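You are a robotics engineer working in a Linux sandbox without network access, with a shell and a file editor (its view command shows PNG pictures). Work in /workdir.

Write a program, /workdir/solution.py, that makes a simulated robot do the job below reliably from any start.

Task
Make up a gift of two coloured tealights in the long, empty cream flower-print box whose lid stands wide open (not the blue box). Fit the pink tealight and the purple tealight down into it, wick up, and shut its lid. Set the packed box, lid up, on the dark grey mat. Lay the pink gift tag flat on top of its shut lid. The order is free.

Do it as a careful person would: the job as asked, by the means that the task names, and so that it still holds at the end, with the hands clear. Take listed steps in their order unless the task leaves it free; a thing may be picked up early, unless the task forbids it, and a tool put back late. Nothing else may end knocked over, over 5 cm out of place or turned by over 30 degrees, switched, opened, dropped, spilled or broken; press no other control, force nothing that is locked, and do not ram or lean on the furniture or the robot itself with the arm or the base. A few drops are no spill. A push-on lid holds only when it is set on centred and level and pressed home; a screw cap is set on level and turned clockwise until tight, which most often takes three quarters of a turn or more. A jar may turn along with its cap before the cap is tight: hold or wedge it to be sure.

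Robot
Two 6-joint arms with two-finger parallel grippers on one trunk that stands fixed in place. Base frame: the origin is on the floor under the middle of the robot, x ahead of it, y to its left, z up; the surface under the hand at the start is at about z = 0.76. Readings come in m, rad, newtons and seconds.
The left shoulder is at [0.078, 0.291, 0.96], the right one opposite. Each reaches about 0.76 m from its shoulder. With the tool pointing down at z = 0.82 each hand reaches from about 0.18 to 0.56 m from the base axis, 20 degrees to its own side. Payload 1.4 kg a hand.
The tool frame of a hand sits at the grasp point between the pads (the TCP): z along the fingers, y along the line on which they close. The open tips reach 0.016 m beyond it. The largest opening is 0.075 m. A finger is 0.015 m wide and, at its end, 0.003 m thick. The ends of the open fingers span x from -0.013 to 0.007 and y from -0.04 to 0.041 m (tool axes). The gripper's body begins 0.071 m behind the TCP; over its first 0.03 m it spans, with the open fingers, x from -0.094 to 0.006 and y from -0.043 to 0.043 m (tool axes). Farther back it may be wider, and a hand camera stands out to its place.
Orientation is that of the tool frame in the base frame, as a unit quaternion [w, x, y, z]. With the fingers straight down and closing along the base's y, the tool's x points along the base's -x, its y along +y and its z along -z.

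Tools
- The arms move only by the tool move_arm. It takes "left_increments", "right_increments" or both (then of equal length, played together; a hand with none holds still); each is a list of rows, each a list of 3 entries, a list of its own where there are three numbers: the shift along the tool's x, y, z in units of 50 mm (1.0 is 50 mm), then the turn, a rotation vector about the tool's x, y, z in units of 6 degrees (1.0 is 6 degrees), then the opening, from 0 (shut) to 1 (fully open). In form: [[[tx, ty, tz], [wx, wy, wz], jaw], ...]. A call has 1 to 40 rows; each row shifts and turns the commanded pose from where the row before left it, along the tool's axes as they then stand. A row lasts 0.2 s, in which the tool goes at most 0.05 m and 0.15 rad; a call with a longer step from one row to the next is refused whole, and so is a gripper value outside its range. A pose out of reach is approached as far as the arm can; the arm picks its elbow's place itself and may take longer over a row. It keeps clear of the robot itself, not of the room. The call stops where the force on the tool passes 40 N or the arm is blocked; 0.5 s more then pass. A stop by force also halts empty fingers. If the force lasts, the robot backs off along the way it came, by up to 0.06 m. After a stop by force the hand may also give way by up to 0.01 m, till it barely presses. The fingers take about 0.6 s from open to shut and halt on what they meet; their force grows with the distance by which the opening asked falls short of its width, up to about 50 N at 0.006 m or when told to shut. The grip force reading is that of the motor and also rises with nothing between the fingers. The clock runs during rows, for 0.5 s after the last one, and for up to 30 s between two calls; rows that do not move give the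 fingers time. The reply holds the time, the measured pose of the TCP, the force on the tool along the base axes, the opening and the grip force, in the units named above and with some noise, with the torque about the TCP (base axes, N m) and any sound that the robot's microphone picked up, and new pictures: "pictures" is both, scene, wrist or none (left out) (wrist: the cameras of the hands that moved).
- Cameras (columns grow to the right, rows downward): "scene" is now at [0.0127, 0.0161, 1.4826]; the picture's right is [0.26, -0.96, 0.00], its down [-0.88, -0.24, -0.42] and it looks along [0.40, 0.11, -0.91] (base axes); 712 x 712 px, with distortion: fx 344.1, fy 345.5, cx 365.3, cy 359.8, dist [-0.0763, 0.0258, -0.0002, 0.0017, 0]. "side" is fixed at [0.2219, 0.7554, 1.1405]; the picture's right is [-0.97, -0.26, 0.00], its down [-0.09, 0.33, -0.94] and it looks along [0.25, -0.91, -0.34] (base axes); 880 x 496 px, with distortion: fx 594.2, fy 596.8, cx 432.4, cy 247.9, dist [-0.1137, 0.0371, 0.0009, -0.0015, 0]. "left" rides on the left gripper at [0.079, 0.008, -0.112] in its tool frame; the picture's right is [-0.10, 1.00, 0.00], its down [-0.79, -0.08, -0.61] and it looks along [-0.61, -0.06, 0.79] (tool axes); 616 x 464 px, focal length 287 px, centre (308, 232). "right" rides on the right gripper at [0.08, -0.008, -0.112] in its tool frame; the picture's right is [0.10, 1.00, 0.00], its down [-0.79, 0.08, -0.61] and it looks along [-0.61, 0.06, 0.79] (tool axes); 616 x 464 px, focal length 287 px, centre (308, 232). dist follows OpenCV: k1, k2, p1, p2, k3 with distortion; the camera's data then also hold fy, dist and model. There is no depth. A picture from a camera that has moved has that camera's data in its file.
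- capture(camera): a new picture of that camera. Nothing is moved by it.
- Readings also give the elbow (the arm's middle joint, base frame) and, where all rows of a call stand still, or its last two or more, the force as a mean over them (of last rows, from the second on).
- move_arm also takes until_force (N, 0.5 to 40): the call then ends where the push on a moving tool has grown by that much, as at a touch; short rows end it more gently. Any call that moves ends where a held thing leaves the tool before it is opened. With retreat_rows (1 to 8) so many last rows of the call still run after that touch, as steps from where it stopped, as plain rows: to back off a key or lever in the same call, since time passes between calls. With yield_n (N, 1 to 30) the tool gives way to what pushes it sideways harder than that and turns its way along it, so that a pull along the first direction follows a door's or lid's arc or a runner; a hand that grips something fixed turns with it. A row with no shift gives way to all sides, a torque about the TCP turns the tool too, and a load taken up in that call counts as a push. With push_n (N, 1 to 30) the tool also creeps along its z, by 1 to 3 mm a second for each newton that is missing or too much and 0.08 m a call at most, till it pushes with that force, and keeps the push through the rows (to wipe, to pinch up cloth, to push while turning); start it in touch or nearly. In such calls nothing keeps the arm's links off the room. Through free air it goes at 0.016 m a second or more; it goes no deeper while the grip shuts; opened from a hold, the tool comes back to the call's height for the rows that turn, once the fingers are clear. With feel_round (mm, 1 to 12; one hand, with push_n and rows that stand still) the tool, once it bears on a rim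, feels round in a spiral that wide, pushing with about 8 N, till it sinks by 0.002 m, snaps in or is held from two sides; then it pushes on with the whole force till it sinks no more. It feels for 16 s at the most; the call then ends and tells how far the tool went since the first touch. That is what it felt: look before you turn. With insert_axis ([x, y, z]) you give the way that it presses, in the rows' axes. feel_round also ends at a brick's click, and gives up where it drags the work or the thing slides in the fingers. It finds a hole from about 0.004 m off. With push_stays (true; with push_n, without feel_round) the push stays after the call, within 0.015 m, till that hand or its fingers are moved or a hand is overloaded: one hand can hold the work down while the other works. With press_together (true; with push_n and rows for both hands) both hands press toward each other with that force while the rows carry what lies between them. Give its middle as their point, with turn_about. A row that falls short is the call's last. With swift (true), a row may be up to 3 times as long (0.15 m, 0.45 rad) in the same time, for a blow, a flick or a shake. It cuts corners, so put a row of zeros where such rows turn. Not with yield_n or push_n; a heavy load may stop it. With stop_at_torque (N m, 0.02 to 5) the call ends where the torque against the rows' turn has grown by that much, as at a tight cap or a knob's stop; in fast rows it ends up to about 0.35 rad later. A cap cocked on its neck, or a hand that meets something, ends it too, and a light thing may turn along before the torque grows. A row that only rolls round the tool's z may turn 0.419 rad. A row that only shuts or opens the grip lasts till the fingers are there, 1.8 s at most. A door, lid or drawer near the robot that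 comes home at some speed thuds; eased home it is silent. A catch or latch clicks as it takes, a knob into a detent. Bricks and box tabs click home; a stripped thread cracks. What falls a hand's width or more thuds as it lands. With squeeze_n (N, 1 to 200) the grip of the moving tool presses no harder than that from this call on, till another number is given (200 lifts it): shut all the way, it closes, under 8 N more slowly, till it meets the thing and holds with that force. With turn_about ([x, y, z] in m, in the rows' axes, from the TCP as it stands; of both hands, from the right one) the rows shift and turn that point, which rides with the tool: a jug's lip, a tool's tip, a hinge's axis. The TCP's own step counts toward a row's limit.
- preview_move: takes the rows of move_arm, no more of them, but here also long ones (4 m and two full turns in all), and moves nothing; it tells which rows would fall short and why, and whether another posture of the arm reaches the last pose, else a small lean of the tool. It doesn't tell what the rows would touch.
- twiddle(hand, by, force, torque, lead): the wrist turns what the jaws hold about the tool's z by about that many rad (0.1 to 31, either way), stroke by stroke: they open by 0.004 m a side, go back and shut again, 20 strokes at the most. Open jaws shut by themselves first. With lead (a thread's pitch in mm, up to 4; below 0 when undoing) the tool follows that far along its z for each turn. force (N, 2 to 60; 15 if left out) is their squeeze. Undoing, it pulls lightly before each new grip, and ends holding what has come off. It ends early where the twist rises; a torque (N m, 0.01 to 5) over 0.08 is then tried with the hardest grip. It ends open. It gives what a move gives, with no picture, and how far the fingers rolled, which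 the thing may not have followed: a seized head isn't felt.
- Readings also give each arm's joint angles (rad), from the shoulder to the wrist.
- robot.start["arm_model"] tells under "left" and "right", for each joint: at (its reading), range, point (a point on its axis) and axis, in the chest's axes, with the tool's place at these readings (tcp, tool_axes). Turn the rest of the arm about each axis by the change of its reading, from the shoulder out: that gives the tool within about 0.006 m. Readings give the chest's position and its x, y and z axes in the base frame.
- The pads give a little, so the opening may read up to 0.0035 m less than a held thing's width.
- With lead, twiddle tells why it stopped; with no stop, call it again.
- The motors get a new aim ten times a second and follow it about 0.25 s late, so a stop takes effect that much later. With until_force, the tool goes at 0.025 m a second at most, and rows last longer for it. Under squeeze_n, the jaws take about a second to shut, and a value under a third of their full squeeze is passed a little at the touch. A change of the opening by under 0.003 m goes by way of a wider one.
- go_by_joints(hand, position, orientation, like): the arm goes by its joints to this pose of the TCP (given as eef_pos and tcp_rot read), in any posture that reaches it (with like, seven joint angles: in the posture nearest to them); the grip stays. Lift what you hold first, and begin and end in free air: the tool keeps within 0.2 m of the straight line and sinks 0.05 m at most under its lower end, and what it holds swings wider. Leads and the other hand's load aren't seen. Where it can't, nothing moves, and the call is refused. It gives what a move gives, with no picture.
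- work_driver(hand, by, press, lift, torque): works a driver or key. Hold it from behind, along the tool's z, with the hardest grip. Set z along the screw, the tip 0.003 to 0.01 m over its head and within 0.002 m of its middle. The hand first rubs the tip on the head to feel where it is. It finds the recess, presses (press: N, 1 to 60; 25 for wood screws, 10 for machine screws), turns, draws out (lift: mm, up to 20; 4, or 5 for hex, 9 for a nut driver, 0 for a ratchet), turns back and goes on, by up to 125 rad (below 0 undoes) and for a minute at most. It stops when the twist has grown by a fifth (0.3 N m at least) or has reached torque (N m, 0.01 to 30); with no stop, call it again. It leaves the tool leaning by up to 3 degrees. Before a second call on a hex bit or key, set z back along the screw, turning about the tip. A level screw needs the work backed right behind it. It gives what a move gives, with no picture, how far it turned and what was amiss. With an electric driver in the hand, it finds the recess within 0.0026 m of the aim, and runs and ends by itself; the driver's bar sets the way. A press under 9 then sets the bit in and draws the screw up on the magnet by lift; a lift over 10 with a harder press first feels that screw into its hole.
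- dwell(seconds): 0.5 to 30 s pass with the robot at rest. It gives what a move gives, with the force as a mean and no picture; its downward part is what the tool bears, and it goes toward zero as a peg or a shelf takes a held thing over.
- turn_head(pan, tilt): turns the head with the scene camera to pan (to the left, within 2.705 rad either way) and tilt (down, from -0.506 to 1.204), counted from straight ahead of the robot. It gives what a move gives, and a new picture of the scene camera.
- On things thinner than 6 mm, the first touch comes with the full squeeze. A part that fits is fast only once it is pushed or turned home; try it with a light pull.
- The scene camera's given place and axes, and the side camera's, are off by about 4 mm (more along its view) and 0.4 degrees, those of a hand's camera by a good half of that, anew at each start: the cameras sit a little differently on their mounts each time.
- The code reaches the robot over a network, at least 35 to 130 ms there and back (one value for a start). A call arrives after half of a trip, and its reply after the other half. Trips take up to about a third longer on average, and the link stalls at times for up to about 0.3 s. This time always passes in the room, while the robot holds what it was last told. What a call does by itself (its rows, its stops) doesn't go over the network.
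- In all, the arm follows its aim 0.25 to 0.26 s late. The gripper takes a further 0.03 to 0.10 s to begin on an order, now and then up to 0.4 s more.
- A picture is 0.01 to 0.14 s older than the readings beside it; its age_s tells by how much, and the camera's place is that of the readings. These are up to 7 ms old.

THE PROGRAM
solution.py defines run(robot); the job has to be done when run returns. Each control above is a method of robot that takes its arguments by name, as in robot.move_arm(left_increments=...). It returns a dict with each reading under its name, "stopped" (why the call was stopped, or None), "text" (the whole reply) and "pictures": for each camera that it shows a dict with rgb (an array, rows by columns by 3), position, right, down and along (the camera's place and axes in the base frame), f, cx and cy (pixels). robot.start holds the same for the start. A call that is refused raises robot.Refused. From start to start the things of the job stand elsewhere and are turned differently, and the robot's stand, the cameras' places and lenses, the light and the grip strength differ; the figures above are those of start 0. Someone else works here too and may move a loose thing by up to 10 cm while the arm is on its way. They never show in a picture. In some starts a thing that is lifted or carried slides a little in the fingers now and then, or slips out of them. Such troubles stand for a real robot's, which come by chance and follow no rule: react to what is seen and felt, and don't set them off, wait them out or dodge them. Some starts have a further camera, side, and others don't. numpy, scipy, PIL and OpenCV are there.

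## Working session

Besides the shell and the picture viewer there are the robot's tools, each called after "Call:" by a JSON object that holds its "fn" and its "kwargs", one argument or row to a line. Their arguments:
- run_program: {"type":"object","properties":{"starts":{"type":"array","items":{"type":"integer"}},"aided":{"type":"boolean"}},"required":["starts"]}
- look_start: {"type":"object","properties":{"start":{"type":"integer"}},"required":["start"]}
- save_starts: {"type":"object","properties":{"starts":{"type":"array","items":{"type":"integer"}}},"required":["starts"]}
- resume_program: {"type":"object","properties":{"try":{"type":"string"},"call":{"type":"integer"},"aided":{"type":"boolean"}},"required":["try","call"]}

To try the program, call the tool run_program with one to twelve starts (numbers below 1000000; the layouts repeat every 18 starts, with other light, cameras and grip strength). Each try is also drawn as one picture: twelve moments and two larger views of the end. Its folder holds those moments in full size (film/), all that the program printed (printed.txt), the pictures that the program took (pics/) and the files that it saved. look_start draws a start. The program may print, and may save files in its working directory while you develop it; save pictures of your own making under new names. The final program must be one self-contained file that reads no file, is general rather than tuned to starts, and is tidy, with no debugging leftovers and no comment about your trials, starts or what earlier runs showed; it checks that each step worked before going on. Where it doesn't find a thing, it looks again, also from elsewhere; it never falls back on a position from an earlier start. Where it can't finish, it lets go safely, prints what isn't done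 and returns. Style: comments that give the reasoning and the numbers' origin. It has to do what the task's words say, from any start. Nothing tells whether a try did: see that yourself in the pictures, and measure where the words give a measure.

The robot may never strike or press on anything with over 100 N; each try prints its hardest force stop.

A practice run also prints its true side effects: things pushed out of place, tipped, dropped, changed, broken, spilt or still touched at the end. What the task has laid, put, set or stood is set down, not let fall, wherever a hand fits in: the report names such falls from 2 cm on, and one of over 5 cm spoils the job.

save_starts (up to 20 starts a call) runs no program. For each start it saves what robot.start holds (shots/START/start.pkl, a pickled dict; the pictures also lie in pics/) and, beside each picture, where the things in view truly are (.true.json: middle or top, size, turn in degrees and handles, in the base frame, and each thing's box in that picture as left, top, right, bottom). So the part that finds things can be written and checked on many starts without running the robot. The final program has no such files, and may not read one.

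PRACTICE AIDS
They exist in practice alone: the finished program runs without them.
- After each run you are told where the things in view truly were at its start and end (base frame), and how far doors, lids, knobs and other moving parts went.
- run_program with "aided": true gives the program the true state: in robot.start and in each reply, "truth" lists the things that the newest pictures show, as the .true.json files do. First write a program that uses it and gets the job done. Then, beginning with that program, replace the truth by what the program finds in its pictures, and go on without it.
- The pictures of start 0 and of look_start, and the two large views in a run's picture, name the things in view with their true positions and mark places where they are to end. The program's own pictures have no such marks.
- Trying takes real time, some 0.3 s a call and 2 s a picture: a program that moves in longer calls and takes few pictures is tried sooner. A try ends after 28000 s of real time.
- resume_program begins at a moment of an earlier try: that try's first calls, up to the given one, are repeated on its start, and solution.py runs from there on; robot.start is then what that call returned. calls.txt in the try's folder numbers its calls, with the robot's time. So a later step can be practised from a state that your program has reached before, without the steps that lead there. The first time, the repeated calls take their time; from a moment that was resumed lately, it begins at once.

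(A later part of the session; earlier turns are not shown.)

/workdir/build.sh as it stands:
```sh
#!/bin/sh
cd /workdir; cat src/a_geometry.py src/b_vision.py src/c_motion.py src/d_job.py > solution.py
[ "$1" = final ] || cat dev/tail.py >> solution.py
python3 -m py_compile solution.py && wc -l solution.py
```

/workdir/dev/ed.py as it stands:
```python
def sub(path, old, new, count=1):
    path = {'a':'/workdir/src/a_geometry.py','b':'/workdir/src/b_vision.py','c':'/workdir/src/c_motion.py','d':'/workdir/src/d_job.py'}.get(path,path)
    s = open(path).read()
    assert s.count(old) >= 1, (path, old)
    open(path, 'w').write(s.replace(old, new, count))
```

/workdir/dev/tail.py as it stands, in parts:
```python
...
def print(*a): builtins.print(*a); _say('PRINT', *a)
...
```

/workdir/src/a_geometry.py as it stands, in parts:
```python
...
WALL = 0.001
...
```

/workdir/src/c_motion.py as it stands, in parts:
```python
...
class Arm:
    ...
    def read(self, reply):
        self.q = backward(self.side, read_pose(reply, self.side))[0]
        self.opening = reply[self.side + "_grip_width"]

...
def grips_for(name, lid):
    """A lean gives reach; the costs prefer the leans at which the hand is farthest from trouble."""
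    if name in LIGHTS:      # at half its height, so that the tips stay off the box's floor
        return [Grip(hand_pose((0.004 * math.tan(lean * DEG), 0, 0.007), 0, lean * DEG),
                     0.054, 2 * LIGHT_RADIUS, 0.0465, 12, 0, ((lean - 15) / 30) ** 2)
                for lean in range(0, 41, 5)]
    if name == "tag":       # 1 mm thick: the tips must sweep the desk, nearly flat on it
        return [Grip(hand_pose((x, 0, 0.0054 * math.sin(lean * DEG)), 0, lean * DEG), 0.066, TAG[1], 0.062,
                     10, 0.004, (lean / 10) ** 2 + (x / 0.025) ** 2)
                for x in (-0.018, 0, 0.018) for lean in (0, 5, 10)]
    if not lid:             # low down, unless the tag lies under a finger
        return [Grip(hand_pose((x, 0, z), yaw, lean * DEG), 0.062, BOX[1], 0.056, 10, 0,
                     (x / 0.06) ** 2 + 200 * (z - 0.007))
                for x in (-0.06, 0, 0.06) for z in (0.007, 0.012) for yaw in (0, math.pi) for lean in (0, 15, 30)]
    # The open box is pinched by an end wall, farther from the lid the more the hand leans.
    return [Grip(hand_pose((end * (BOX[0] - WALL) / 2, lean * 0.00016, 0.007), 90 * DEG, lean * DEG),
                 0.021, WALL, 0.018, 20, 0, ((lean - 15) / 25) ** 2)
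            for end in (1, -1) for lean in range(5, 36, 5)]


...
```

```bash
cd /workdir && grep -n -A32 "== take left box" runs/056_start346/out.txt | head -50 | cut -c1-220; echo; for r in 056_start349 049_start325 048_start320 046_start309; do echo "#### $r"; awk '/^== take/{t=$4; g=0} /grip \(0,\)/{g=1} /^== release/{g=0} g&&/fit/&&$4==t{print}' runs/$r/out.txt | cut -c1-150 | awk '!s[$2]++' | head -14; done
```

```text
57:== take left box lean 15 at [-80.5  -1.7  22.5] call 21
58-   22 line l to [464.5 129.9 847.1] err [ 0.1 -3.1 -1. ] rot [-0.3 -0.1 -0.3] f [5.9, -2.0, 1.5] w 0.021
59-      fit 23 left purple 1.00/32 s1 d [ 0.8  0.2 -0.4] at [540.9 243.4 762.2] tilt 0.4 truth-est [ 8.1  5.6 -2.2] tilt 0
60-      fit 23 left box 0.94/168 s2 d [ 0.3  0.3 -0.3] at [479.7  51.3 763.6] tilt 0.4 yaw -81.2 lid 121 truth-est [5.3 3.7 1.4] tilt 0
61-   24 line l to [465.8 130.5 808.6] err [-0.3  0.4 -1.3] rot [0.2 0.2 0.1] f [0.0, 0.8, 1.4] w 0.021
62-      fit 25 left purple 1.00/25 s2 d [-0.3  0.2  0.1] at [540.2 244.  763.3] tilt 0.3 truth-est [ 8.8  5.  -3.3] tilt 0
63-      fit 25 left box 0.87/135 s5 d [ 0.2  0.5 -0. ] at [479.8  52.  763.6] tilt 0.3 yaw -81.2 lid 121 truth-est [5.2 3.  1.4] tilt 0
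64-   26 line l to [465.8 131.2 808.5] err [-0.2  1.2 -1.7] rot [0.2 0.3 0.2] f [4.1, -2.1, -0.3] w 0.021
65-   27 line l to [465.8 131.2 808.5] err [ 0.   0.6 -1.2] rot [ 0.2 -0.1 -0. ] f [4.4, -1.7, 0.1] w 0.021
66-   28 line l to [465.8 131.2 786.5] err [ 0.1 -0.   3. ] rot [-0.4 -0.2 -0.2] f [1.7, -1.5, 1.8] w 0.021
67-   29 grip (0,) -> 0.0004 moved [-1.5  0.2 -2.7] f [0.5, 0.0, 1.2]
68-   30 line l to [465.8 131.2 820.5] err [-1.3  1.3 -4.5] rot [0.2 0.4 0. ] f [0.0, 0.5, -2.9] w 0.0004
69-      fit 31 left box 0.95/76 s0 d [-0.1 -0.   1.2] at [479.9  53.6 793.1] tilt 1.3 yaw -81.1 lid 122 truth-est [5.1 1.4 0.9] tilt 0
70-      fit 31 left purple 1.00/32 s0 d [0. 0. 0.] at [541.5 245.2 762.4] tilt 0.4 truth-est [ 7.5  3.8 -2.4] tilt 0
71-== put left box call 31
72-   !! 33 None stopped in row 3 (left hand): the held thing left the tool; the commanded pose is now the measured one
73-   TEXT 33 stopped in row 3 (left hand): the held thing left the tool; the commanded pose is now the measured one
74-PRINT Looking afresh: the left arm stopped: stopped in row 3 (left hand): the held thing left the tool; the commanded pose is now the measured one
75-   34 grip (0,) -> 0.0 moved [ 0.   0.2 -0.1] f [1.8, -1.5, 0.7]
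76-   35 grip (0.012,) -> 0.012 moved [ 0.1  0.1 -0.1] f [1.0, -1.9, 0.1]
77-== survey [] call 35 t=129
78-   37 line l to [152.3 553.7 976. ] err [0.6 0.8 1.6] rot [ 0.2  0.2 -0.1] f [0.5, 3.7, 0.4] w 0.012
79-      fit 38 scene mat 0.57/112 s0 d [0.1 0.  0. ] at [303.7  41.6 760. ] tilt 0.2 yaw 80.2  BAD
80-      search mat 0.46@0.302,0.039 0.45@0.293,-0.027 0.34@0.298,0.004
81-      fit 38 scene mat 0.57/112 s0 d [1.7 3.2 0. ] at [303.8  41.7 760. ] tilt 0.0 yaw 80.2  BAD
82-      fit 38 scene mat 0.48/111 s0 d [ 0.9 -2.1  0. ] at [294.1 -29.5 760. ] tilt 0.0 yaw 84.5  BAD
83-      fit 38 scene mat 0.47/112 s1 d [0.5 7.  0. ] at [298.1  11.1 760. ] tilt 0.0 yaw 83.9  BAD
84-      fit 38 scene mat 0.57/112 s0 d [0.3 0.3 0. ] at [303.9  41.8 760. ] tilt 0.0 yaw 80.1  BAD
85-      fit 38 scene box 0.04/172 s0 d [7.2 1.1 0.1] at [487.   54.9 762.6] tilt 0.0 yaw -80.8 lid 122 truth-est [-165.    -2.9    6.4] tilt 0 BAD
86-      search box 0.34@0.589,0.007 0.32@0.595,-0.011 0.30@0.604,-0.077
87-      fit 38 scene box 0.04/172 s0 d [7.2 1.1 0.1] at [487.   54.9 762.6] tilt 0.0 yaw -80.8 lid 122 truth-est [-165.    -2.9    6.4] tilt 0 BAD
88-      search box 0.57@0.867,-0.105 0.52@0.768,0.147 0.51@0.620,-0.065
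89-      fit 38 scene tag 1.00/44 s0 d [0. 0. 0.] at [ 239.2 -112.6  759.4] tilt 0.5 yaw 149.8 truth-est [6.8 2.6 0.6] tilt 0
--
147:== take left box lean 15 at [-80.5  -1.7  22.5] call 48
148-   49 line l to [439.4  84.5 845.1] err [-3.4  3.5 -1.1] rot [ 0.3  0.2 -0.1] f [-2.8, 2.4, 1.3] w 0.0211
149-      fit 50 left pink 1.00/26 s1 d [-0. -0.  0.] at [464.1 -72.5 762.9] tilt 0.5 truth-est [4.9 1.5 2.1] tilt 0
150-      fit 50 left purple 1.00/32 s1 d [ 0.3  0.1 -0.2] at [542.5 247.3 762.6] tilt 0.3 truth-est [ 6.5  1.7 -2.6] tilt 0
151-      fit 50 left box 0.49/164 s3 d [ 3.8 -3.4  1.6] at [444.3   1.  765. ] tilt 0.3 yaw -90.4 lid 123 truth-est [-122.3   51.     4. ] tilt 0 BAD
152-      fit 50 left box 0.51/164 s2 d [ 3.2 -4.4  0.1] at [443.7   0.  763.5] tilt 0.0 yaw -90.3 lid 123 truth-est [-121.7   52.     5.5] tilt 0 BAD
153-      fit 50 left box 0.39/168 s7 d [-9.7  0.  -0.4] at [430.8   4.5 763. ] tilt 0.0 yaw -90.5 lid 109 truth-est [-108.8   47.5    6. ] tilt 0 BAD
154-      fit 50 left box 0.51/164 s1 d [ 3.2 -3.1  0.1] at [443.7   1.3 763.5] tilt 0.0 yaw -90.3 lid 123 truth-est [-121.7   50.7    5.5] tilt 0 BAD
155-      fit 50 left box 0.45/96 s2 d [ 3.1 -3.8  0.1] at [443.6   0.6 763.4] tilt 0.0 yaw -90.2 lid 134 truth-est [-121.6   51.4    5.6] tilt 0 BAD
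156-PRINT Looking afresh: the box is not where it was
157-== survey [] call 50 t=195
158-   51 line l to [152.3 553.7 976. ] err [-0.1 -1.7 -1.8] rot [ 0.  -0.1 -0. ] f [1.3, 3.3, 0.7] w 0.0211
159-      fit 52 scene mat 0.58/112 s0 d [0.1 0.  0. ] at [304.9  43.3 760. ] tilt 0.2 yaw 80.2  BAD
160-      search mat 0.47@0.303,0.040 0.46@0.296,-0.026 0.34@0.299,0.006
161-      fit 52 scene mat 0.57/112 s0 d [1.7 3.  0. ] at [305.1  43.3 760. ] tilt 0.0 yaw 80.2  BAD
162-      fit 52 scene mat 0.48/111 s0 d [-0.4 -2.2  0. ] at [295.4 -27.9 760. ] tilt 0.0 yaw 84.7  BAD

#### 056_start349
      fit 31 left box 0.87/78 s0 d [0.4 0.  0.8] at [490.   52.5 793.8] tilt 1.1 yaw -82.1 lid 122 truth-est [-7.   4.5  1.2] tilt 0
      fit 34 left box 0.85/78 s1 d [ 1.4  1.4 -0. ] at [305.7  54.5 798.9] tilt 0.7 yaw 135.3 lid 122 truth-est [-3.7  3.5  0.1] tilt 0
      fit 36 left box 0.78/76 s1 d [ 0.2  0.1 -2.2] at [307.6  48.6 779.7] tilt 0.7 yaw 134.8 lid 119 truth-est [-4.6  2.4 -1.7] tilt 6
      fit 52 right pink 0.97/32 s5 d [-0.7 -0.9  0.1] at [510.5 -68.7 790.4] tilt 5.4 truth-est [-4.5  2.7  0.6] tilt 1
      fit 54 right pink 1.00/32 s3 d [-1.8 -0.4 -1.6] at [282.1  67.  818. ] tilt 28.3 truth-est [ -2.1  -2.  -11. ] tilt 26
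      fit 56 right pink 1.00/32 s0 d [-0.  -0.3  0.3] at [280.   70.5 803.6] tilt 28.0 truth-est [ -2.    0.5 -13.6] tilt 26
      fit 79 left purple 1.00/32 s2 d [ 0.1  0.5 -0.1] at [449.  277.3 791.2] tilt 4.1 truth-est [-7.   3.7 -0.2] tilt 1
      fit 82 left purple 1.00/32 s1 d [0.  0.3 0.7] at [328.3  24.1 813.4] tilt 28.4 truth-est [-7.3  3.9 -7.4] tilt 27
      fit 84 left purple 0.94/32 s1 d [ 0.1 -0.9 -0.6] at [327.3  23.5 801.4] tilt 27.9 truth-est [-6.3  3.5 -9.4] tilt 27
      fit 113 scene tag 1.00/44 s0 d [ 1.9  1.7 -0.1] at [ 252.8 -162.7  762.4] tilt 0.3 yaw -82.1 truth-est [-1.8  0.7 -2.4] tilt 0
      fit 121 right tag 1.00/19 s1 d [-0.4 -0.3  0. ] at [ 254.5 -163.1  797.6] tilt 0.6 yaw -82.1 truth-est [-2.5  1.1 -2.6] tilt 1
      fit 126 scene tag 0.00/44 s0 d [0. 0. 0.] at [ 254.5 -163.1  762.5] tilt 0.0 yaw -82.1 truth-est [ 50.5 170.1   2.5] tilt 35 BAD
      fit 134 right box 0.94/16 s16 d [ 4.9 -4.9  5.7] at [305.   50.1 807.7] tilt 0.3 yaw 135.2 lid 0 truth-est [-5.   0.9 -5.7] tilt 0
      fit 137 right box 1.00/11 s0 d [-0.  -0.5 -0.5] at [ 358.8 -161.   788.4] tilt 0.5 yaw -90.2 lid 0 truth-est [-3.8  3.  -5.4] tilt 1
#### 049_start325
      fit 29 left box 0.66/80 s2 d [ 0.5 -0.1  3.3] at [517.   45.4 791.8] tilt 2.7 yaw -102.2 lid 125 truth-est [-11.    0.6   0.2] tilt 2
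      fit 32 left box 0.81/75 s0 d [-0.1 -0.5  0.2] at [311.9 226.8 801.4] tilt 0.4 yaw 164.3 lid 124 truth-est [-8.9  1.2 -0.4] tilt 3
      fit 34 left box 0.72/76 s0 d [-0.1 -0.4 -0.6] at [309.9 226.1 778.7] tilt 0.4 yaw 165.1 lid 124 truth-est [-9.9  0.9 -0.7] tilt 3
      fit 50 right pink 1.00/32 s4 d [-1.3 -0.6  1. ] at [509.  -85.5 792.5] tilt 3.1 truth-est [-7.   4.5 -0.5] tilt 0
      fit 52 right pink 1.00/32 s7 d [ 1.1  0.8 -0.1] at [344.3 218.5 818.5] tilt 30.2 truth-est [-14.3   0.5 -11.5] tilt 28
      fit 54 right pink 1.00/32 s3 d [ 0.9  0.7 -0.3] at [344.1 219.5 804.4] tilt 29.7 truth-est [-16.1   1.5 -10.4] tilt 27
      fit 73 left purple 1.00/32 s5 d [-1.5 -0.4  0.7] at [574.5 284.3 791.9] tilt 5.4 truth-est [-8.5  1.7 -0.9] tilt 0
      fit 76 left purple 0.94/32 s2 d [-0.7  0.5 -0. ] at [276.7 236.2 815.6] tilt 27.8 truth-est [ -4.7  -1.2 -13.6] tilt 29
      fit 78 left purple 1.00/32 s5 d [ 0.6 -0.3 -0.2] at [277.7 234.9 805.1] tilt 29.8 truth-est [ -5.7   2.1 -14.1] tilt 29
      fit 105 right tag 1.00/20 s2 d [ 0.4 -1.  -0.5] at [ 318.  -187.5  793.6] tilt 0.5 yaw -28.1 truth-est [-5.   2.5 -0.6] tilt 0
      fit 110 scene tag 0.05/44 s0 d [-0.2  0.1 -0. ] at [ 317.9 -187.4  762.5] tilt 0.0 yaw -27.1 truth-est [10.1 39.4 -2.5] tilt 0 BAD
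      fit 119 right tag 1.00/20 s1 d [ 0.3 -0.4 -0.1] at [ 332.  -151.1  794.4] tilt 0.7 yaw -16.1 truth-est [-5.   3.1 -1.4] tilt 1
      fit 121 right tag 1.00/20 s0 d [-0.   0.2 -0.1] at [319.3  -0.4 790.7] tilt 0.5 yaw 29.9 truth-est [-5.3  2.4 -0.7] tilt 0
      fit 123 right tag 1.00/19 s0 d [ 0.  -0.3 -0.2] at [319.4  -1.3 769.7] tilt 0.4 yaw 30.1 truth-est [-6.4  3.3 -1.7] tilt 1
#### 048_start320
      fit 31 left box 0.64/104 s10 d [-5.  -0.8 -2.9] at [525.7  59.8 789.8] tilt 7.5 yaw -80.4 lid 129 truth-est [10.3 -4.8  4.2] tilt 1 BAD
      fit 34 left box 0.73/107 s0 d [-0.  -0.1  0.3] at [336.6 153.3 799.5] tilt 1.7 yaw 165.0 lid 133 truth-est [ 9.4 -2.3  3.5] tilt 7
      fit 36 left box 0.84/74 s2 d [ 0.6  2.3 -0.4] at [335.5 154.1 780.3] tilt 0.5 yaw 164.4 lid 131 truth-est [ 6.5 -6.1  3.7] tilt 9
      fit 52 right pink 0.94/32 s2 d [-0.9 -0.3  0. ] at [522.9 -68.6 793. ] tilt 4.2 truth-est [ 5.1 -4.4 -0. ] tilt 1
      fit 54 right pink 1.00/32 s6 d [0.3 1.2 0.1] at [364.5 139.9 814.9] tilt 30.5 truth-est [  1.5  -2.9 -13.9] tilt 29
      fit 56 right pink 1.00/32 s2 d [ 0.7  0.6 -0.6] at [365.8 141.3 807.4] tilt 28.8 truth-est [  0.2  -1.3 -11.4] tilt 27
      fit 73 left purple 0.84/32 s2 d [-0.2 -0.5  0. ] at [442.9 321.8 790.9] tilt 2.0 truth-est [ 9.1 -3.8  0.1] tilt 0
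      fit 76 left purple 1.00/32 s2 d [-0.1  0.9 -0.2] at [298.8 158.3 814.2] tilt 28.8 truth-est [ 12.2  -7.3 -11.2] tilt 28
      fit 78 left purple 1.00/32 s0 d [ 0.1 -0.  -0.2] at [297.2 158.  801.5] tilt 27.9 truth-est [ 10.8  -6.  -10.5] tilt 27
      fit 107 right tag 1.00/18 s2 d [-0.7 -0.4 -0.2] at [405.6 -84.1 793.6] tilt 1.3 yaw 82.4 truth-est [ 4.4 -2.9 -2.6] tilt 1
      fit 113 scene tag 0.00/44 s0 d [0. 0. 0.] at [405.6 -84.1 762.5] tilt 0.0 yaw 82.4 truth-est [ -0.6 109.1  -2.5] tilt 0 BAD
      fit 121 left tag 1.00/19 s0 d [ 0.1 -0.4 -1. ] at [398.6  28.1 789.6] tilt 0.6 yaw -58.4 truth-est [ 6.4 -3.1 -1.6] tilt 0
      fit 126 scene tag 0.00/44 s0 d [0. 0. 0.] at [398.6  28.1 762.5] tilt 0.0 yaw -58.4 truth-est [-57.6 115.9  26.5] tilt 0 BAD
#### 046_start309
      fit 32 left box 0.96/77 s0 d [0.3 0.  1. ] at [488.9  57.2 796.2] tilt 0.5 yaw -81.1 lid 120 truth-est [-4.9 -2.2  0.8] tilt 1
      fit 35 left box 0.72/76 s6 d [1.6 2.8 4.3] at [274.5 107.4 805.1] tilt 0.9 yaw 150.2 lid 126 truth-est [-1.5 -0.4 -6.1] tilt 3
      fit 37 left box 0.87/101 s1 d [0.6 1.  0.5] at [254.8 106.7 781.1] tilt 2.1 yaw 149.6 lid 130 truth-est [-2.8 -3.7 -5.1] tilt 3
      fit 54 right pink 0.97/32 s3 d [-1.2 -0.1  1.1] at [491.1 -66.4 792.2] tilt 3.8 truth-est [-2.1  1.4 -0.2] tilt 1
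      fit 56 right pink 0.94/32 s1 d [0.1 0.2 0.4] at [224.1 116.  812.5] tilt 27.9 truth-est [  0.9  -6.  -13.5] tilt 28
      fit 58 right pink 0.94/32 s1 d [-0.3  0.2  0.3] at [224.9 119.8 806.8] tilt 28.4 truth-est [  3.1  -2.8 -12.8] tilt 28
      fit 76 left purple 0.97/32 s9 d [-2.3 -1.1  0.2] at [519.2 276.8 790.7] tilt 5.5 truth-est [-1.2  0.2 -0.7] tilt 0
      fit 79 left purple 1.00/32 s3 d [-0.3  0.1  0.6] at [283.9  82.1 817.6] tilt 28.8 truth-est [  2.1  -5.1 -12.6] tilt 28
      fit 81 left purple 1.00/32 s2 d [ 0.4 -0.6 -0.2] at [283.2  82.4 804.8] tilt 28.3 truth-est [  1.8  -3.4 -12.8] tilt 27
      fit 106 right tag 1.00/20 s1 d [-0.5  0.2 -0.6] at [ 296.9 -228.9  795.1] tilt 0.4 yaw 64.9 truth-est [ 0.1  2.9 -2.1] tilt 0
      fit 111 scene tag 0.00/44 s0 d [0. 0. 0.] at [ 296.9 -228.9  762.5] tilt 0.0 yaw 64.9 truth-est [ -9.9 208.9  -2.5] tilt 0 BAD
      fit 121 left tag 1.00/19 s5 d [ 0.4 -1.  -0.5] at [287.2 -21.8 791.4] tilt 0.5 yaw 4.8 truth-est [-0.2  0.8 -1.4] tilt 0
      fit 126 scene tag 0.00/44 s0 d [0. 0. 0.] at [286.6 -22.  762.5] tilt 0.0 yaw 4.7 truth-est [-22.6  58.   -3.5] tilt 10 BAD
      fit 136 right box 0.78/32 s1 d [ 1.3 -0.5 -0.7] at [247.7 102.2 797.5] tilt 1.6 yaw 148.0 lid 0 truth-est [ 2.3 -2.2  0.5] tilt 1
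```

```bash
cd /workdir && ./build.sh && cat > /tmp/droop.py <<'EOF'
import glob,re,sys
for f in sorted(glob.glob(f'runs/{sys.argv[1]}_*/out.txt')):
    L=open(f).read().split('\n'); on=False; seen={}
    for l in L:
        if l.startswith('== take'): on=' box ' in l; g=False
        if on and 'grip (0,)' in l: g=True
        if l.startswith('== release') or l.startswith('PRINT'): on=False
        m=re.match(r'\s+fit (\d+) \w+ box .* tilt (\d+)( BAD)?$',l)
        if on and g and m: seen[m[1]]=m[2]
    print(f.split('/')[1], list(seen.values()))
EOF
for r in 048 049 050 056; do python3 /tmp/droop.py $r; done | paste - - -
```

```text
1802 solution.py
048_start308 ['1', '3', '2']	048_start310 ['1', '0', '1']	048_start311 ['1', '1', '1']
048_start312 ['0', '1', '1']	048_start313 ['0', '2', '2']	048_start314 ['1', '2', '2', '1', '1', '1']
048_start315 ['1', '1', '2']	048_start316 ['1', '2', '1']	048_start317 ['0', '0', '0']
048_start318 ['1', '1', '1']	048_start319 ['0', '2', '2']	048_start320 ['1', '7', '9']
049_start321 ['1', '2', '0']	049_start322 ['1', '2', '4']	049_start323 ['1', '1', '1']
049_start324 ['1', '3', '2']	049_start325 ['2', '3', '3']	049_start326 ['1', '1', '1']
049_start327 ['1', '1', '2']	049_start328 ['0', '1', '2']	049_start329 ['0', '0', '1']
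049_start330 ['1', '1', '1']	049_start331 ['1', '0', '1']	049_start332 ['0', '0', '0', '0', '1', '2']
050_start324 ['0', '2', '2']	050_start333 ['1', '2', '3']	050_start334 ['1', '1', '1']
050_start335 ['0', '1', '2']	050_start336 ['0', '1', '1']	050_start337 ['1', '0', '1']
050_start338 ['0', '1', '1']	050_start339 ['1', '0', '1']	050_start340 ['1', '3', '2']
050_start341 ['1', '1', '2']	050_start342 ['1', '2', '2']	050_start343 ['1', '0', '1']
056_start344 ['1', '1', '1']	056_start345 ['1', '1', '2']	056_start346 ['0']
056_start347 ['0', '0', '1']	056_start348 ['1', '0', '1']	056_start349 ['0', '0', '6', '0', '1', '1', '0', '0', '1']
056_start350 ['1', '1', '1', '0', '1', '2']	056_start351 ['1', '1', '2']	056_start378 ['0', '1', '1']
056_start396 ['0', '2', '2']	056_start414 ['0', '2', '2']	056_start432 ['1', '2', '2']
```

Call:
{"fn": "run_program", "kwargs": {
  "starts": [346],
  "aided": true
}}

```text
start 346: the program ran to its end; ended at 532 s after 200 calls; force stops 0; side effects: none; picture: runs/058_start346/film.png
truly, at the start (base frame, m): tealight middle [0.469, -0.071, 0.772], turned -54.0 degrees; flowered gift box top [0.485, 0.055, 0.766], turned 99.0 degrees; tealight middle [0.549, 0.249, 0.767], turned -168.0 degrees; flowered gift box lid middle [0.455, 0.05, 0.805], turned to 120.2 degrees (shut 0.0, open 135.0); flowered gift box middle [0.485, 0.055, 0.774], turned 99.0 degrees; piercing mat top [0.31, 0.044, 0.769], turned 76.0 degrees; chipboard tag middle [0.246, -0.11, 0.761], turned 150.0 degrees; piercing mat middle [0.31, 0.044, 0.764], turned 80.0 degrees; ribbon middle [0.55, 0.137, 0.771], its own corners [[0.52, 0.152, 0.776], [0.52, 0.152, 0.767], [0.531, 0.107, 0.767], [0.53, 0.107, 0.776]], 13% lying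 open; peach ribbon spool middle [0.552, 0.137, 0.771], turned -90.0 degrees; peach paper sheet middle [0.495, -0.4, 0.76], its own corners [[0.417, -0.298, 0.761], [0.425, -0.508, 0.76], [0.573, -0.502, 0.76], [0.565, -0.293, 0.76]], 100% lying open; chipboard tag middle [0.465, 0.4, 0.761], turned -82.0 degrees; powdered tag middle [0.455, -0.625, 0.761], turned -85.0 degrees; chipboard tag middle [0.54, 0.41, 0.761], turned -96.0 degrees; paper piercer middle [0.582, 0.034, 0.77], turned -64.0 degrees; grid pad middle [0.57, 0.002, 0.762], turned -90.0 degrees
truly, at the end (base frame, m): tealight middle [0.341, 0.027, 0.777], turned -40.0 degrees; flowered gift box top [0.309, 0.045, 0.77], turned -29.0 degrees; tealight middle [0.283, 0.061, 0.777], turned -108.0 degrees; flowered gift box lid middle [0.308, 0.043, 0.788], turned to -0.0 degrees (shut 0.0, open 135.0); flowered gift box middle [0.309, 0.045, 0.778], turned -29.0 degrees; piercing mat top [0.31, 0.044, 0.769], turned 77.0 degrees; chipboard tag middle [0.31, 0.042, 0.79], turned -29.0 degrees; powdered tag middle [0.455, -0.625, 0.761], turned -85.0 degrees; score board middle [0.5, 0.604, 0.767], turned -90.0 degrees; chipboard tag middle [0.465, 0.4, 0.761], turned -82.0 degrees; peach paper sheet middle [0.495, -0.4, 0.76], its own corners [[0.417, -0.298, 0.761], [0.425, -0.508, 0.76], [0.573, -0.502, 0.76], [0.565, -0.293, 0.76]], 100% lying open
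truly, parts that move: flowered gift box lid turns from 0 (shut) to 135 (open) degrees: 120.2 at the start, -0 to 128 on the way, -0 at the end
Looking afresh: the right arm stopped: stopped in row 14 (right hand): the held thing left the tool; the commanded pose is now the measured one
The gift is made up.
```

```bash
cd /workdir && python3 - <<'EOF'
exec(open('/workdir/dev/ed.py').read())
sub('c', "0.021, WALL, 0.018, 20, 0,", "0.021, WALL, 0.018, 40, 0,")
EOF
./build.sh
```

```text
1802 solution.py
```

Call:
{"fn": "run_program", "kwargs": {
  "starts": [320,349,322,325,309,340],
  "aided": true
}}

```text
start 320: the program ran to its end; ended at 363 s after 137 calls; force stops 0; side effects: none; picture: runs/059_start320/film.png
truly, at the start (base frame, m): tealight middle [0.529, -0.073, 0.772], turned 167.0 degrees; flowered gift box top [0.535, 0.055, 0.766], turned 99.0 degrees; tealight middle [0.453, 0.317, 0.767], turned 124.0 degrees; flowered gift box lid middle [0.505, 0.05, 0.805], turned to 120.2 degrees (shut 0.0, open 135.0); flowered gift box middle [0.535, 0.055, 0.774], turned 99.0 degrees; piercing mat top [0.342, 0.151, 0.769], turned 117.0 degrees; chipboard tag middle [0.411, -0.086, 0.761], turned 82.0 degrees; piercing mat middle [0.342, 0.151, 0.764], turned 121.0 degrees; peach paper sheet middle [0.545, -0.4, 0.76], its own corners [[0.467, -0.298, 0.761], [0.475, -0.508, 0.76], [0.623, -0.502, 0.76], [0.615, -0.293, 0.76]], 100% lying open; powdered tag middle [0.505, -0.625, 0.761], turned -85.0 degrees; ribbon middle [0.6, 0.137, 0.771], its own corners [[0.57, 0.152, 0.776], [0.57, 0.152, 0.767], [0.581, 0.107, 0.767], [0.58, 0.107, 0.776]], 13% lying open; peach ribbon spool middle [0.602, 0.137, 0.771], turned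 -90.0 degrees; chipboard tag middle [0.515, 0.4, 0.761], turned -82.0 degrees; rubber stamp middle [0.68, -0.44, 0.773], turned -80.0 degrees
truly, at the end (base frame, m): tealight middle [0.37, 0.143, 0.777], turned -148.0 degrees; flowered gift box top [0.342, 0.15, 0.77], turned -16.0 degrees; tealight middle [0.308, 0.162, 0.777], turned -163.0 degrees; flowered gift box lid middle [0.341, 0.148, 0.788], turned to -0.0 degrees (shut 0.0, open 135.0); flowered gift box middle [0.342, 0.15, 0.778], turned -16.0 degrees; piercing mat top [0.342, 0.151, 0.769], turned 117.0 degrees; chipboard tag middle [0.341, 0.149, 0.79], turned 163.0 degrees; powdered tag middle [0.505, -0.625, 0.761], turned -85.0 degrees; chipboard tag middle [0.515, 0.4, 0.761], turned -82.0 degrees; score board middle [0.55, 0.604, 0.767], turned -90.0 degrees
truly, parts that move: flowered gift box lid turns from 0 (shut) to 135 (open) degrees: 120.2 at the start, -0 to 133.6 on the way, -0 at the end
Looking afresh: the right arm stopped: stopped in row 5 (right hand): the held thing left the tool; the commanded pose is now the measured one
The gift is made up.

start 349: the program ran to its end; ended at 313 s after 117 calls; force stops 0; side effects: none; picture: runs/059_start349/film.png
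truly, at the start (base frame, m): tealight middle [0.505, -0.065, 0.772], turned 175.0 degrees; flowered gift box top [0.485, 0.055, 0.766], turned 99.0 degrees; tealight middle [0.5, 0.253, 0.767], turned 160.0 degrees; flowered gift box lid middle [0.455, 0.05, 0.805], turned to 120.2 degrees (shut 0.0, open 135.0); flowered gift box middle [0.485, 0.055, 0.774], turned 99.0 degrees; piercing mat top [0.299, 0.052, 0.769], turned -159.0 degrees; chipboard tag middle [0.249, -0.162, 0.761], turned 99.0 degrees; piercing mat middle [0.299, 0.052, 0.764], turned -155.0 degrees; ribbon middle [0.55, 0.137, 0.771], its own corners [[0.52, 0.152, 0.776], [0.52, 0.152, 0.767], [0.531, 0.107, 0.767], [0.53, 0.107, 0.776]], 13% lying open; peach ribbon spool middle [0.552, 0.137, 0.771], turned -90.0 degrees; peach paper sheet middle [0.495, -0.4, 0.76], its own corners [[0.417, -0.298, 0.761], [0.425, -0.508, 0.76], [0.573, -0.502, 0.76], [0.565, -0.293, 0.76]], 100% lying open; chipboard tag middle [0.465, 0.4, 0.761], turned -82.0 degrees; powdered tag middle [0.455, -0.625, 0.761], turned -85.0 degrees; chipboard tag middle [0.54, 0.41, 0.761], turned -96.0 degrees; paper piercer middle [0.582, 0.034, 0.77], turned -64.0 degrees; grid pad middle [0.57, 0.002, 0.762], turned -90.0 degrees
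truly, at the end (base frame, m): tealight middle [0.279, 0.075, 0.777], turned -171.0 degrees; flowered gift box top [0.301, 0.052, 0.77], turned -46.0 degrees; tealight middle [0.326, 0.026, 0.777], turned -141.0 degrees; flowered gift box lid middle [0.299, 0.05, 0.788], turned to -0.0 degrees (shut 0.0, open 135.0); flowered gift box middle [0.301, 0.052, 0.778], turned -46.0 degrees; piercing mat top [0.299, 0.052, 0.769], turned -159.0 degrees; chipboard tag middle [0.302, 0.05, 0.79], turned 134.0 degrees; powdered tag middle [0.455, -0.625, 0.761], turned -85.0 degrees; score board middle [0.5, 0.604, 0.767], turned -90.0 degrees; chipboard tag middle [0.465, 0.4, 0.761], turned -82.0 degrees; peach paper sheet middle [0.495, -0.4, 0.76], its own corners [[0.417, -0.298, 0.761], [0.425, -0.508, 0.76], [0.573, -0.502, 0.76], [0.565, -0.293, 0.76]], 100% lying open
truly, parts that move: flowered gift box lid turns from 0 (shut) to 135 (open) degrees: 120.2 at the start, -0 to 130.3 on the way, -0 at the end
The gift is made up.

start 322: the program ran to its end; ended at 336 s after 118 calls; force stops 0; side effects: none; picture: runs/059_start322/film.png
truly, at the start (base frame, m): tealight middle [0.483, -0.127, 0.772], turned -174.0 degrees; flowered gift box top [0.46, 0.0, 0.766], turned 98.0 degrees; tealight middle [0.41, 0.292, 0.767], turned -87.0 degrees; flowered gift box lid middle [0.43, -0.004, 0.805], turned to 120.9 degrees (shut 0.0, open 135.0); flowered gift box middle [0.46, 0.0, 0.774], turned 98.0 degrees; piercing mat top [0.245, 0.147, 0.769], turned 178.0 degrees; chipboard tag middle [0.238, -0.247, 0.761], turned -113.0 degrees; piercing mat middle [0.245, 0.147, 0.764], turned -178.0 degrees; peach paper sheet middle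 [0.495, -0.45, 0.76], its own corners [[0.417, -0.348, 0.761], [0.425, -0.558, 0.76], [0.573, -0.552, 0.76], [0.565, -0.343, 0.76]], 100% lying open; ribbon middle [0.55, 0.087, 0.771], its own corners [[0.52, 0.102, 0.776], [0.52, 0.102, 0.767], [0.531, 0.057, 0.767], [0.53, 0.057, 0.776]], 13% lying open; peach ribbon spool middle [0.552, 0.087, 0.771], turned -90.0 degrees; chipboard tag middle [0.465, 0.35, 0.761], turned -82.0 degrees; powdered tag middle [0.455, -0.675, 0.761], turned -85.0 degrees; paper piercer middle [0.582, -0.016, 0.77], turned -64.0 degrees; grid pad middle [0.57, -0.048, 0.762], turned -90.0 degrees; chipboard tag middle [0.54, 0.36, 0.761], turned -96.0 degrees
truly, at the end (base frame, m): tealight middle [0.283, 0.126, 0.777], turned -145.0 degrees; flowered gift box top [0.253, 0.142, 0.77], turned -29.0 degrees; tealight middle [0.224, 0.159, 0.777], turned 19.0 degrees; flowered gift box lid middle [0.252, 0.14, 0.788], turned to -0.0 degrees (shut 0.0, open 135.0); flowered gift box middle [0.253, 0.142, 0.778], turned -29.0 degrees; piercing mat top [0.245, 0.147, 0.769], turned 178.0 degrees; chipboard tag middle [0.255, 0.142, 0.79], turned 150.0 degrees; powdered tag middle [0.455, -0.675, 0.761], turned -85.0 degrees; score board middle [0.5, 0.554, 0.767], turned -90.0 degrees; peach paper sheet middle [0.495, -0.45, 0.76], its own corners [[0.417, -0.348, 0.761], [0.425, -0.558, 0.76], [0.573, -0.552, 0.76], [0.565, -0.343, 0.76]], 100% lying open; chipboard tag middle [0.465, 0.35, 0.761], turned -82.0 degrees
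truly, parts that move: flowered gift box lid turns from 0 (shut) to 135 (open) degrees: 120.9 at the start, -0 to 135 on the way, -0 at the end; green gift box lid turns from 0 (shut) to 135 (open) degrees: -0 at the start, -0 to -0 on the way, -0 at the end
The gift is made up.

start 325: the program ran to its end; ended at 423 s after 169 calls; force stops 0; side effects: none; picture: runs/059_start325/film.png
truly, at the start (base frame, m): tealight middle [0.505, -0.08, 0.772], turned -81.0 degrees; flowered gift box top [0.508, 0.047, 0.766], turned 79.0 degrees; tealight middle [0.565, 0.287, 0.767], turned 112.0 degrees; flowered gift box lid middle [0.478, 0.053, 0.805], turned to 120.9 degrees (shut 0.0, open 135.0); flowered gift box middle [0.508, 0.047, 0.774], turned 79.0 degrees; piercing mat top [0.303, 0.227, 0.769], turned 166.0 degrees; chipboard tag middle [0.313, -0.185, 0.761], turned -28.0 degrees; piercing mat middle [0.303, 0.227, 0.764], turned 170.0 degrees; peach paper sheet middle [0.545, -0.4, 0.76], its own corners [[0.467, -0.298, 0.761], [0.475, -0.508, 0.76], [0.623, -0.502, 0.76], [0.615, -0.292, 0.76]], 100% lying open; chipboard tag middle [0.515, 0.4, 0.761], turned -82.0 degrees; ribbon middle [0.6, 0.137, 0.771], its own corners [[0.57, 0.152, 0.776], [0.57, 0.152, 0.767], [0.581, 0.107, 0.767], [0.58, 0.107, 0.776]], 13% lying open; peach ribbon spool middle [0.602, 0.137, 0.771], turned -90.0 degrees; powdered tag middle [0.505, -0.625, 0.761], turned -85.0 degrees; chipboard tag middle [0.59, 0.41, 0.761], turned -96.0 degrees; paper piercer middle [0.632, 0.034, 0.77], turned -64.0 degrees; grid pad middle [0.62, 0.002, 0.762], turned -90.0 degrees
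truly, at the end (base frame, m): tealight middle [0.328, 0.215, 0.777], turned 2.0 degrees; flowered gift box top [0.3, 0.222, 0.77], turned -15.0 degrees; tealight middle [0.264, 0.233, 0.777], turned -171.0 degrees; flowered gift box lid middle [0.3, 0.22, 0.788], turned to -0.0 degrees (shut 0.0, open 135.0); flowered gift box middle [0.3, 0.222, 0.778], turned -15.0 degrees; piercing mat top [0.303, 0.227, 0.769], turned 165.0 degrees; chipboard tag middle [0.303, 0.223, 0.79], turned -14.0 degrees; piercing mat middle [0.303, 0.227, 0.764], turned 169.0 degrees; powdered tag middle [0.505, -0.625, 0.761], turned -85.0 degrees
truly, parts that move: flowered gift box lid turns from 0 (shut) to 135 (open) degrees: 120.9 at the start, -0 to 124.1 on the way, -0 at the end
Looking afresh: the purple is not where it was
Looking afresh: the right arm stopped: stopped in row 2 (right hand): the held thing left the tool; the commanded pose is now the measured one
Looking afresh: the left arm stopped: stopped in row 24 (left hand): the held thing left the tool; the commanded pose is now the measured one
Looking afresh: the tag is not between the fingers
The gift is made up.

start 309: the program ran to its end; ended at 328 s after 119 calls; force stops 0; side effects: none; picture: runs/059_start309/film.png
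truly, at the start (base frame, m): tealight middle [0.491, -0.064, 0.772], turned -26.0 degrees; flowered gift box top [0.485, 0.055, 0.766], turned 99.0 degrees; tealight middle [0.519, 0.277, 0.767], turned -45.0 degrees; flowered gift box lid middle [0.455, 0.05, 0.805], turned to 120.2 degrees (shut 0.0, open 135.0); flowered gift box middle [0.485, 0.055, 0.774], turned 99.0 degrees; piercing mat top [0.235, 0.105, 0.769], turned 104.0 degrees; chipboard tag middle [0.298, -0.228, 0.761], turned 66.0 degrees; piercing mat middle [0.235, 0.105, 0.764], turned 108.0 degrees; ribbon middle [0.55, 0.137, 0.771], its own corners [[0.52, 0.152, 0.776], [0.52, 0.152, 0.767], [0.531, 0.107, 0.767], [0.53, 0.107, 0.776]], 13% lying open; peach ribbon spool middle [0.552, 0.137, 0.771], turned -90.0 degrees; bone folder middle [0.529, -0.106, 0.768], turned -148.0 degrees; chipboard tag middle [0.465, 0.4, 0.761], turned -82.0 degrees; ball stylus middle [0.559, -0.132, 0.77], turned -164.0 degrees; paper piercer middle [0.582, 0.034, 0.77], turned -64.0 degrees; grid pad middle [0.57, 0.002, 0.762], turned -90.0 degrees; chipboard tag middle [0.54, 0.41, 0.761], turned -96.0 degrees
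truly, at the end (base frame, m): tealight middle [0.281, 0.087, 0.777], turned 5.0 degrees; flowered gift box top [0.253, 0.102, 0.77], turned -27.0 degrees; tealight middle [0.221, 0.118, 0.777], turned 18.0 degrees; flowered gift box lid middle [0.251, 0.1, 0.788], turned to -0.0 degrees (shut 0.0, open 135.0); flowered gift box middle [0.253, 0.102, 0.778], turned -27.0 degrees; piercing mat top [0.235, 0.105, 0.769], turned 104.0 degrees; chipboard tag middle [0.254, 0.102, 0.79], turned -27.0 degrees; powdered tag middle [0.455, -0.625, 0.761], turned -85.0 degrees; chipboard tag middle [0.465, 0.4, 0.761], turned -82.0 degrees; score board middle [0.5, 0.604, 0.767], turned -90.0 degrees; peach paper sheet middle [0.495, -0.4, 0.76], its own corners [[0.417, -0.298, 0.761], [0.425, -0.508, 0.76], [0.573, -0.502, 0.76], [0.565, -0.292, 0.76]], 100% lying open
truly, parts that move: flowered gift box lid turns from 0 (shut) to 135 (open) degrees: 120.2 at the start, -0 to 132.2 on the way, -0 at the end; green gift box lid turns from 0 (shut) to 135 (open) degrees: -0 at the start, -0 to -0 on the way, -0 at the end
The gift is made up.

start 340: the program ran to its end; ended at 334 s after 120 calls; force stops 0; side effects: none; picture: runs/059_start340/film.png
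truly, at the start (base frame, m): tealight middle [0.483, -0.127, 0.772], turned -174.0 degrees; flowered gift box top [0.46, 0.0, 0.766], turned 98.0 degrees; tealight middle [0.41, 0.292, 0.767], turned -87.0 degrees; flowered gift box lid middle [0.43, -0.004, 0.805], turned to 120.9 degrees (shut 0.0, open 135.0); flowered gift box middle [0.46, 0.0, 0.774], turned 98.0 degrees; piercing mat top [0.245, 0.147, 0.769], turned 178.0 degrees; chipboard tag middle [0.238, -0.247, 0.761], turned -113.0 degrees; piercing mat middle [0.245, 0.147, 0.764], turned -178.0 degrees; peach paper sheet middle [0.495, -0.45, 0.76], its own corners [[0.417, -0.348, 0.761], [0.425, -0.558, 0.76], [0.573, -0.552, 0.76], [0.565, -0.343, 0.76]], 100% lying open; ribbon middle [0.55, 0.087, 0.771], its own corners [[0.52, 0.102, 0.776], [0.52, 0.102, 0.767], [0.531, 0.057, 0.767], [0.53, 0.057, 0.776]], 13% lying open; peach ribbon spool middle [0.552, 0.087, 0.771], turned -90.0 degrees; powdered tag middle [0.455, -0.675, 0.761], turned -85.0 degrees; chipboard tag middle [0.465, 0.35, 0.761], turned -82.0 degrees; grid pad middle [0.57, -0.048, 0.762], turned -90.0 degrees; paper piercer middle [0.582, -0.016, 0.77], turned -64.0 degrees; bone folder middle [0.529, -0.157, 0.768], turned -148.0 degrees
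truly, at the end (base frame, m): tealight middle [0.227, 0.164, 0.777], turned -145.0 degrees; flowered gift box top [0.257, 0.147, 0.77], turned -31.0 degrees; tealight middle [0.286, 0.129, 0.777], turned 18.0 degrees; flowered gift box lid middle [0.256, 0.145, 0.788], turned to -0.0 degrees (shut 0.0, open 135.0); flowered gift box middle [0.257, 0.147, 0.778], turned -31.0 degrees; piercing mat top [0.245, 0.147, 0.769], turned 178.0 degrees; chipboard tag middle [0.257, 0.147, 0.79], turned 149.0 degrees; powdered tag middle [0.455, -0.675, 0.761], turned -85.0 degrees; score board middle [0.5, 0.554, 0.767], turned -90.0 degrees; peach paper sheet middle [0.495, -0.45, 0.76], its own corners [[0.417, -0.348, 0.761], [0.425, -0.558, 0.76], [0.573, -0.552, 0.76], [0.565, -0.343, 0.76]], 100% lying open; chipboard tag middle [0.465, 0.35, 0.761], turned -82.0 degrees
truly, parts that move: flowered gift box lid turns from 0 (shut) to 135 (open) degrees: 120.9 at the start, -0 to 135 on the way, -0 at the end; green gift box lid turns from 0 (shut) to 135 (open) degrees: -0 at the start, -0 to -0 on the way, -0 at the end
The gift is made up.
```

```bash
cd /workdir; python3 /tmp/droop.py 059; python3 /tmp/droop.py 058; grep -h "END" runs/059_*/out.txt; grep -n -B14 "not between" runs/059_start325/out.txt | cut -c1-190
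```

```text
059_start309 ['1', '0', '1']
059_start320 ['1', '1', '1']
059_start322 ['1', '0', '1']
059_start325 ['1', '7', '8']
059_start340 ['1', '1', '2']
059_start349 ['1', '2', '1']
058_start346 ['1', '0', '1', '1', '1', '1', '0', '0', '2']
END t=328 cpu=24
END t=363 cpu=25
END t=336 cpu=25
END t=423 cpu=31
END t=334 cpu=25
END t=313 cpu=22
273-== lay_tag [] call 136 t=352
274-== take left tag lean 0 at [-18.   0.  16.] call 136
275-   137 line l to [305.4 152.9 842.8] err [-0.2 -0.2 -0.5] rot [ 0.1  0.1 -0.2] f [0.7, 0.6, 1.7] w 0.0659
276-      fit 138 left mat 0.98/47 s1 d [ 0.1 -0.  -0.1] at [310.7 228.1 759.8] tilt 0.0 yaw 169.0 truth-est [-7.7 -1.1  0.2] tilt 0
277-      fit 138 left box 0.89/97 s2 d [ 0.4  0.  -0.1] at [308.1 223.8 768.5] tilt 0.0 yaw 164.5 lid 0 truth-est [-7.1 -0.8  0.5] tilt 0
278-      fit 138 left tag 1.00/44 s4 d [-2.1 -1.3  3.3] at [320.9 154.2 769.9] tilt 9.2 yaw -0.4 truth-est [-4.9 -1.2 -9.9] tilt 10
279-   139 line l to [303.1 151.7 807.9] err [0.7 1.1 2.5] rot [-0.3 -0.3  0.4] f [0.7, 0.6, 1.7] w 0.0659
280-      fit 140 left mat 0.95/43 s2 d [ 0. -0. -0.] at [310.5 228.1 759.8] tilt 0.0 yaw 169.0 truth-est [-7.5 -1.1  0.2] tilt 0
281-      fit 140 left box 0.92/71 s1 d [ 0.1 -0.  -0.1] at [308.2 223.8 768.4] tilt 0.1 yaw 164.5 lid 0 truth-est [-7.2 -0.8  0.6] tilt 0
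282-      fit 140 left tag 1.00/42 s4 d [ 0.8  0.2 -2.3] at [321.7 154.4 767.4] tilt 8.6 yaw -0.5 truth-est [-5.7 -1.4 -7.4] tilt 10
283-   141 line l to [303.6 152.2 805.2] err [-0.7  0.3 -1.3] rot [ 0.3  0.4 -0.1] f [0.3, -0.3, 1.4] w 0.0659
284-   142 line l to [303.6 152.2 805.2] err [-0.6  1.1 -1.9] rot [ 0.2  0.  -0.3] f [3.7, -1.3, -2.0] w 0.0659
285-   143 line l to [303.6 152.2 779.2] err [ 0.9 -1.1  3.5] rot [-0.2 -0.2 -0.1] f [0.5, 1.3, 3.5] w 0.0658
286-   144 grip (0,) -> 0.0334 moved [-1.4  5.   3.3] f [1.0, 1.3, 4.7]
287:PRINT Looking afresh: the tag is not between the fingers
```

```bash
cd /workdir && python3 - <<'EOF'
exec(open('/workdir/dev/ed.py').read())
sub('c', "0.021, WALL, 0.018, 40, 0,", "0.021, WALL, 0.018, 20, 0,")
EOF
./build.sh final && cp solution.py dev/final_v2.py && awk 'length>115{print FILENAME": "FNR": "length}' solution.py; grep -n -i -E "truth|pickle|open\(|debug|start [0-9]|runs?/|trial|TODO|earlier run" solution.py; python3 -m pyflakes solution.py 2>&1 | head; python3 - <<'EOF'
import ast,re
s=open('/workdir/solution.py').read(); t=ast.parse(s)
names=[]
for n in ast.walk(t):
    if isinstance(n,(ast.FunctionDef,ast.ClassDef)): names.append(n.name)
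for n in t.body:
    if isinstance(n,ast.Assign):
        for x in ast.walk(n.targets[0]):
            if isinstance(x,ast.Name): names.append(x.id)
print('used once:',[n for n in names if len(re.findall(r'\b'+n+r'\b',s))<2])
EOF
grep -n "print(" solution.py
```

```text
1742 solution.py
1316:            if not is_good(fit) and name == "box" and self.lid_open():
1341:        if not is_good(fits[-1]) and name == "box" and self.lid_open():
1557:    def lid_open(self):
1578:        if not goals and self.lid_open():
1700:        steps = [("bringing the open box within reach", self.set_box, at_hand or not self.lid_open())]
1703:        steps += [("shutting the lid", self.shut_lid, not self.lid_open()),
python3.13: No module named pyflakes
used once: ['wrap']
1725:                print("The gift is made up.")
1730:            print("Looking afresh:", slip)
1733:            print("Looking afresh:", setback)
1741:            print("While letting go:", setback)
1742:    print("Not done:", "; ".join(words for words, _ in job.to_do()))
```

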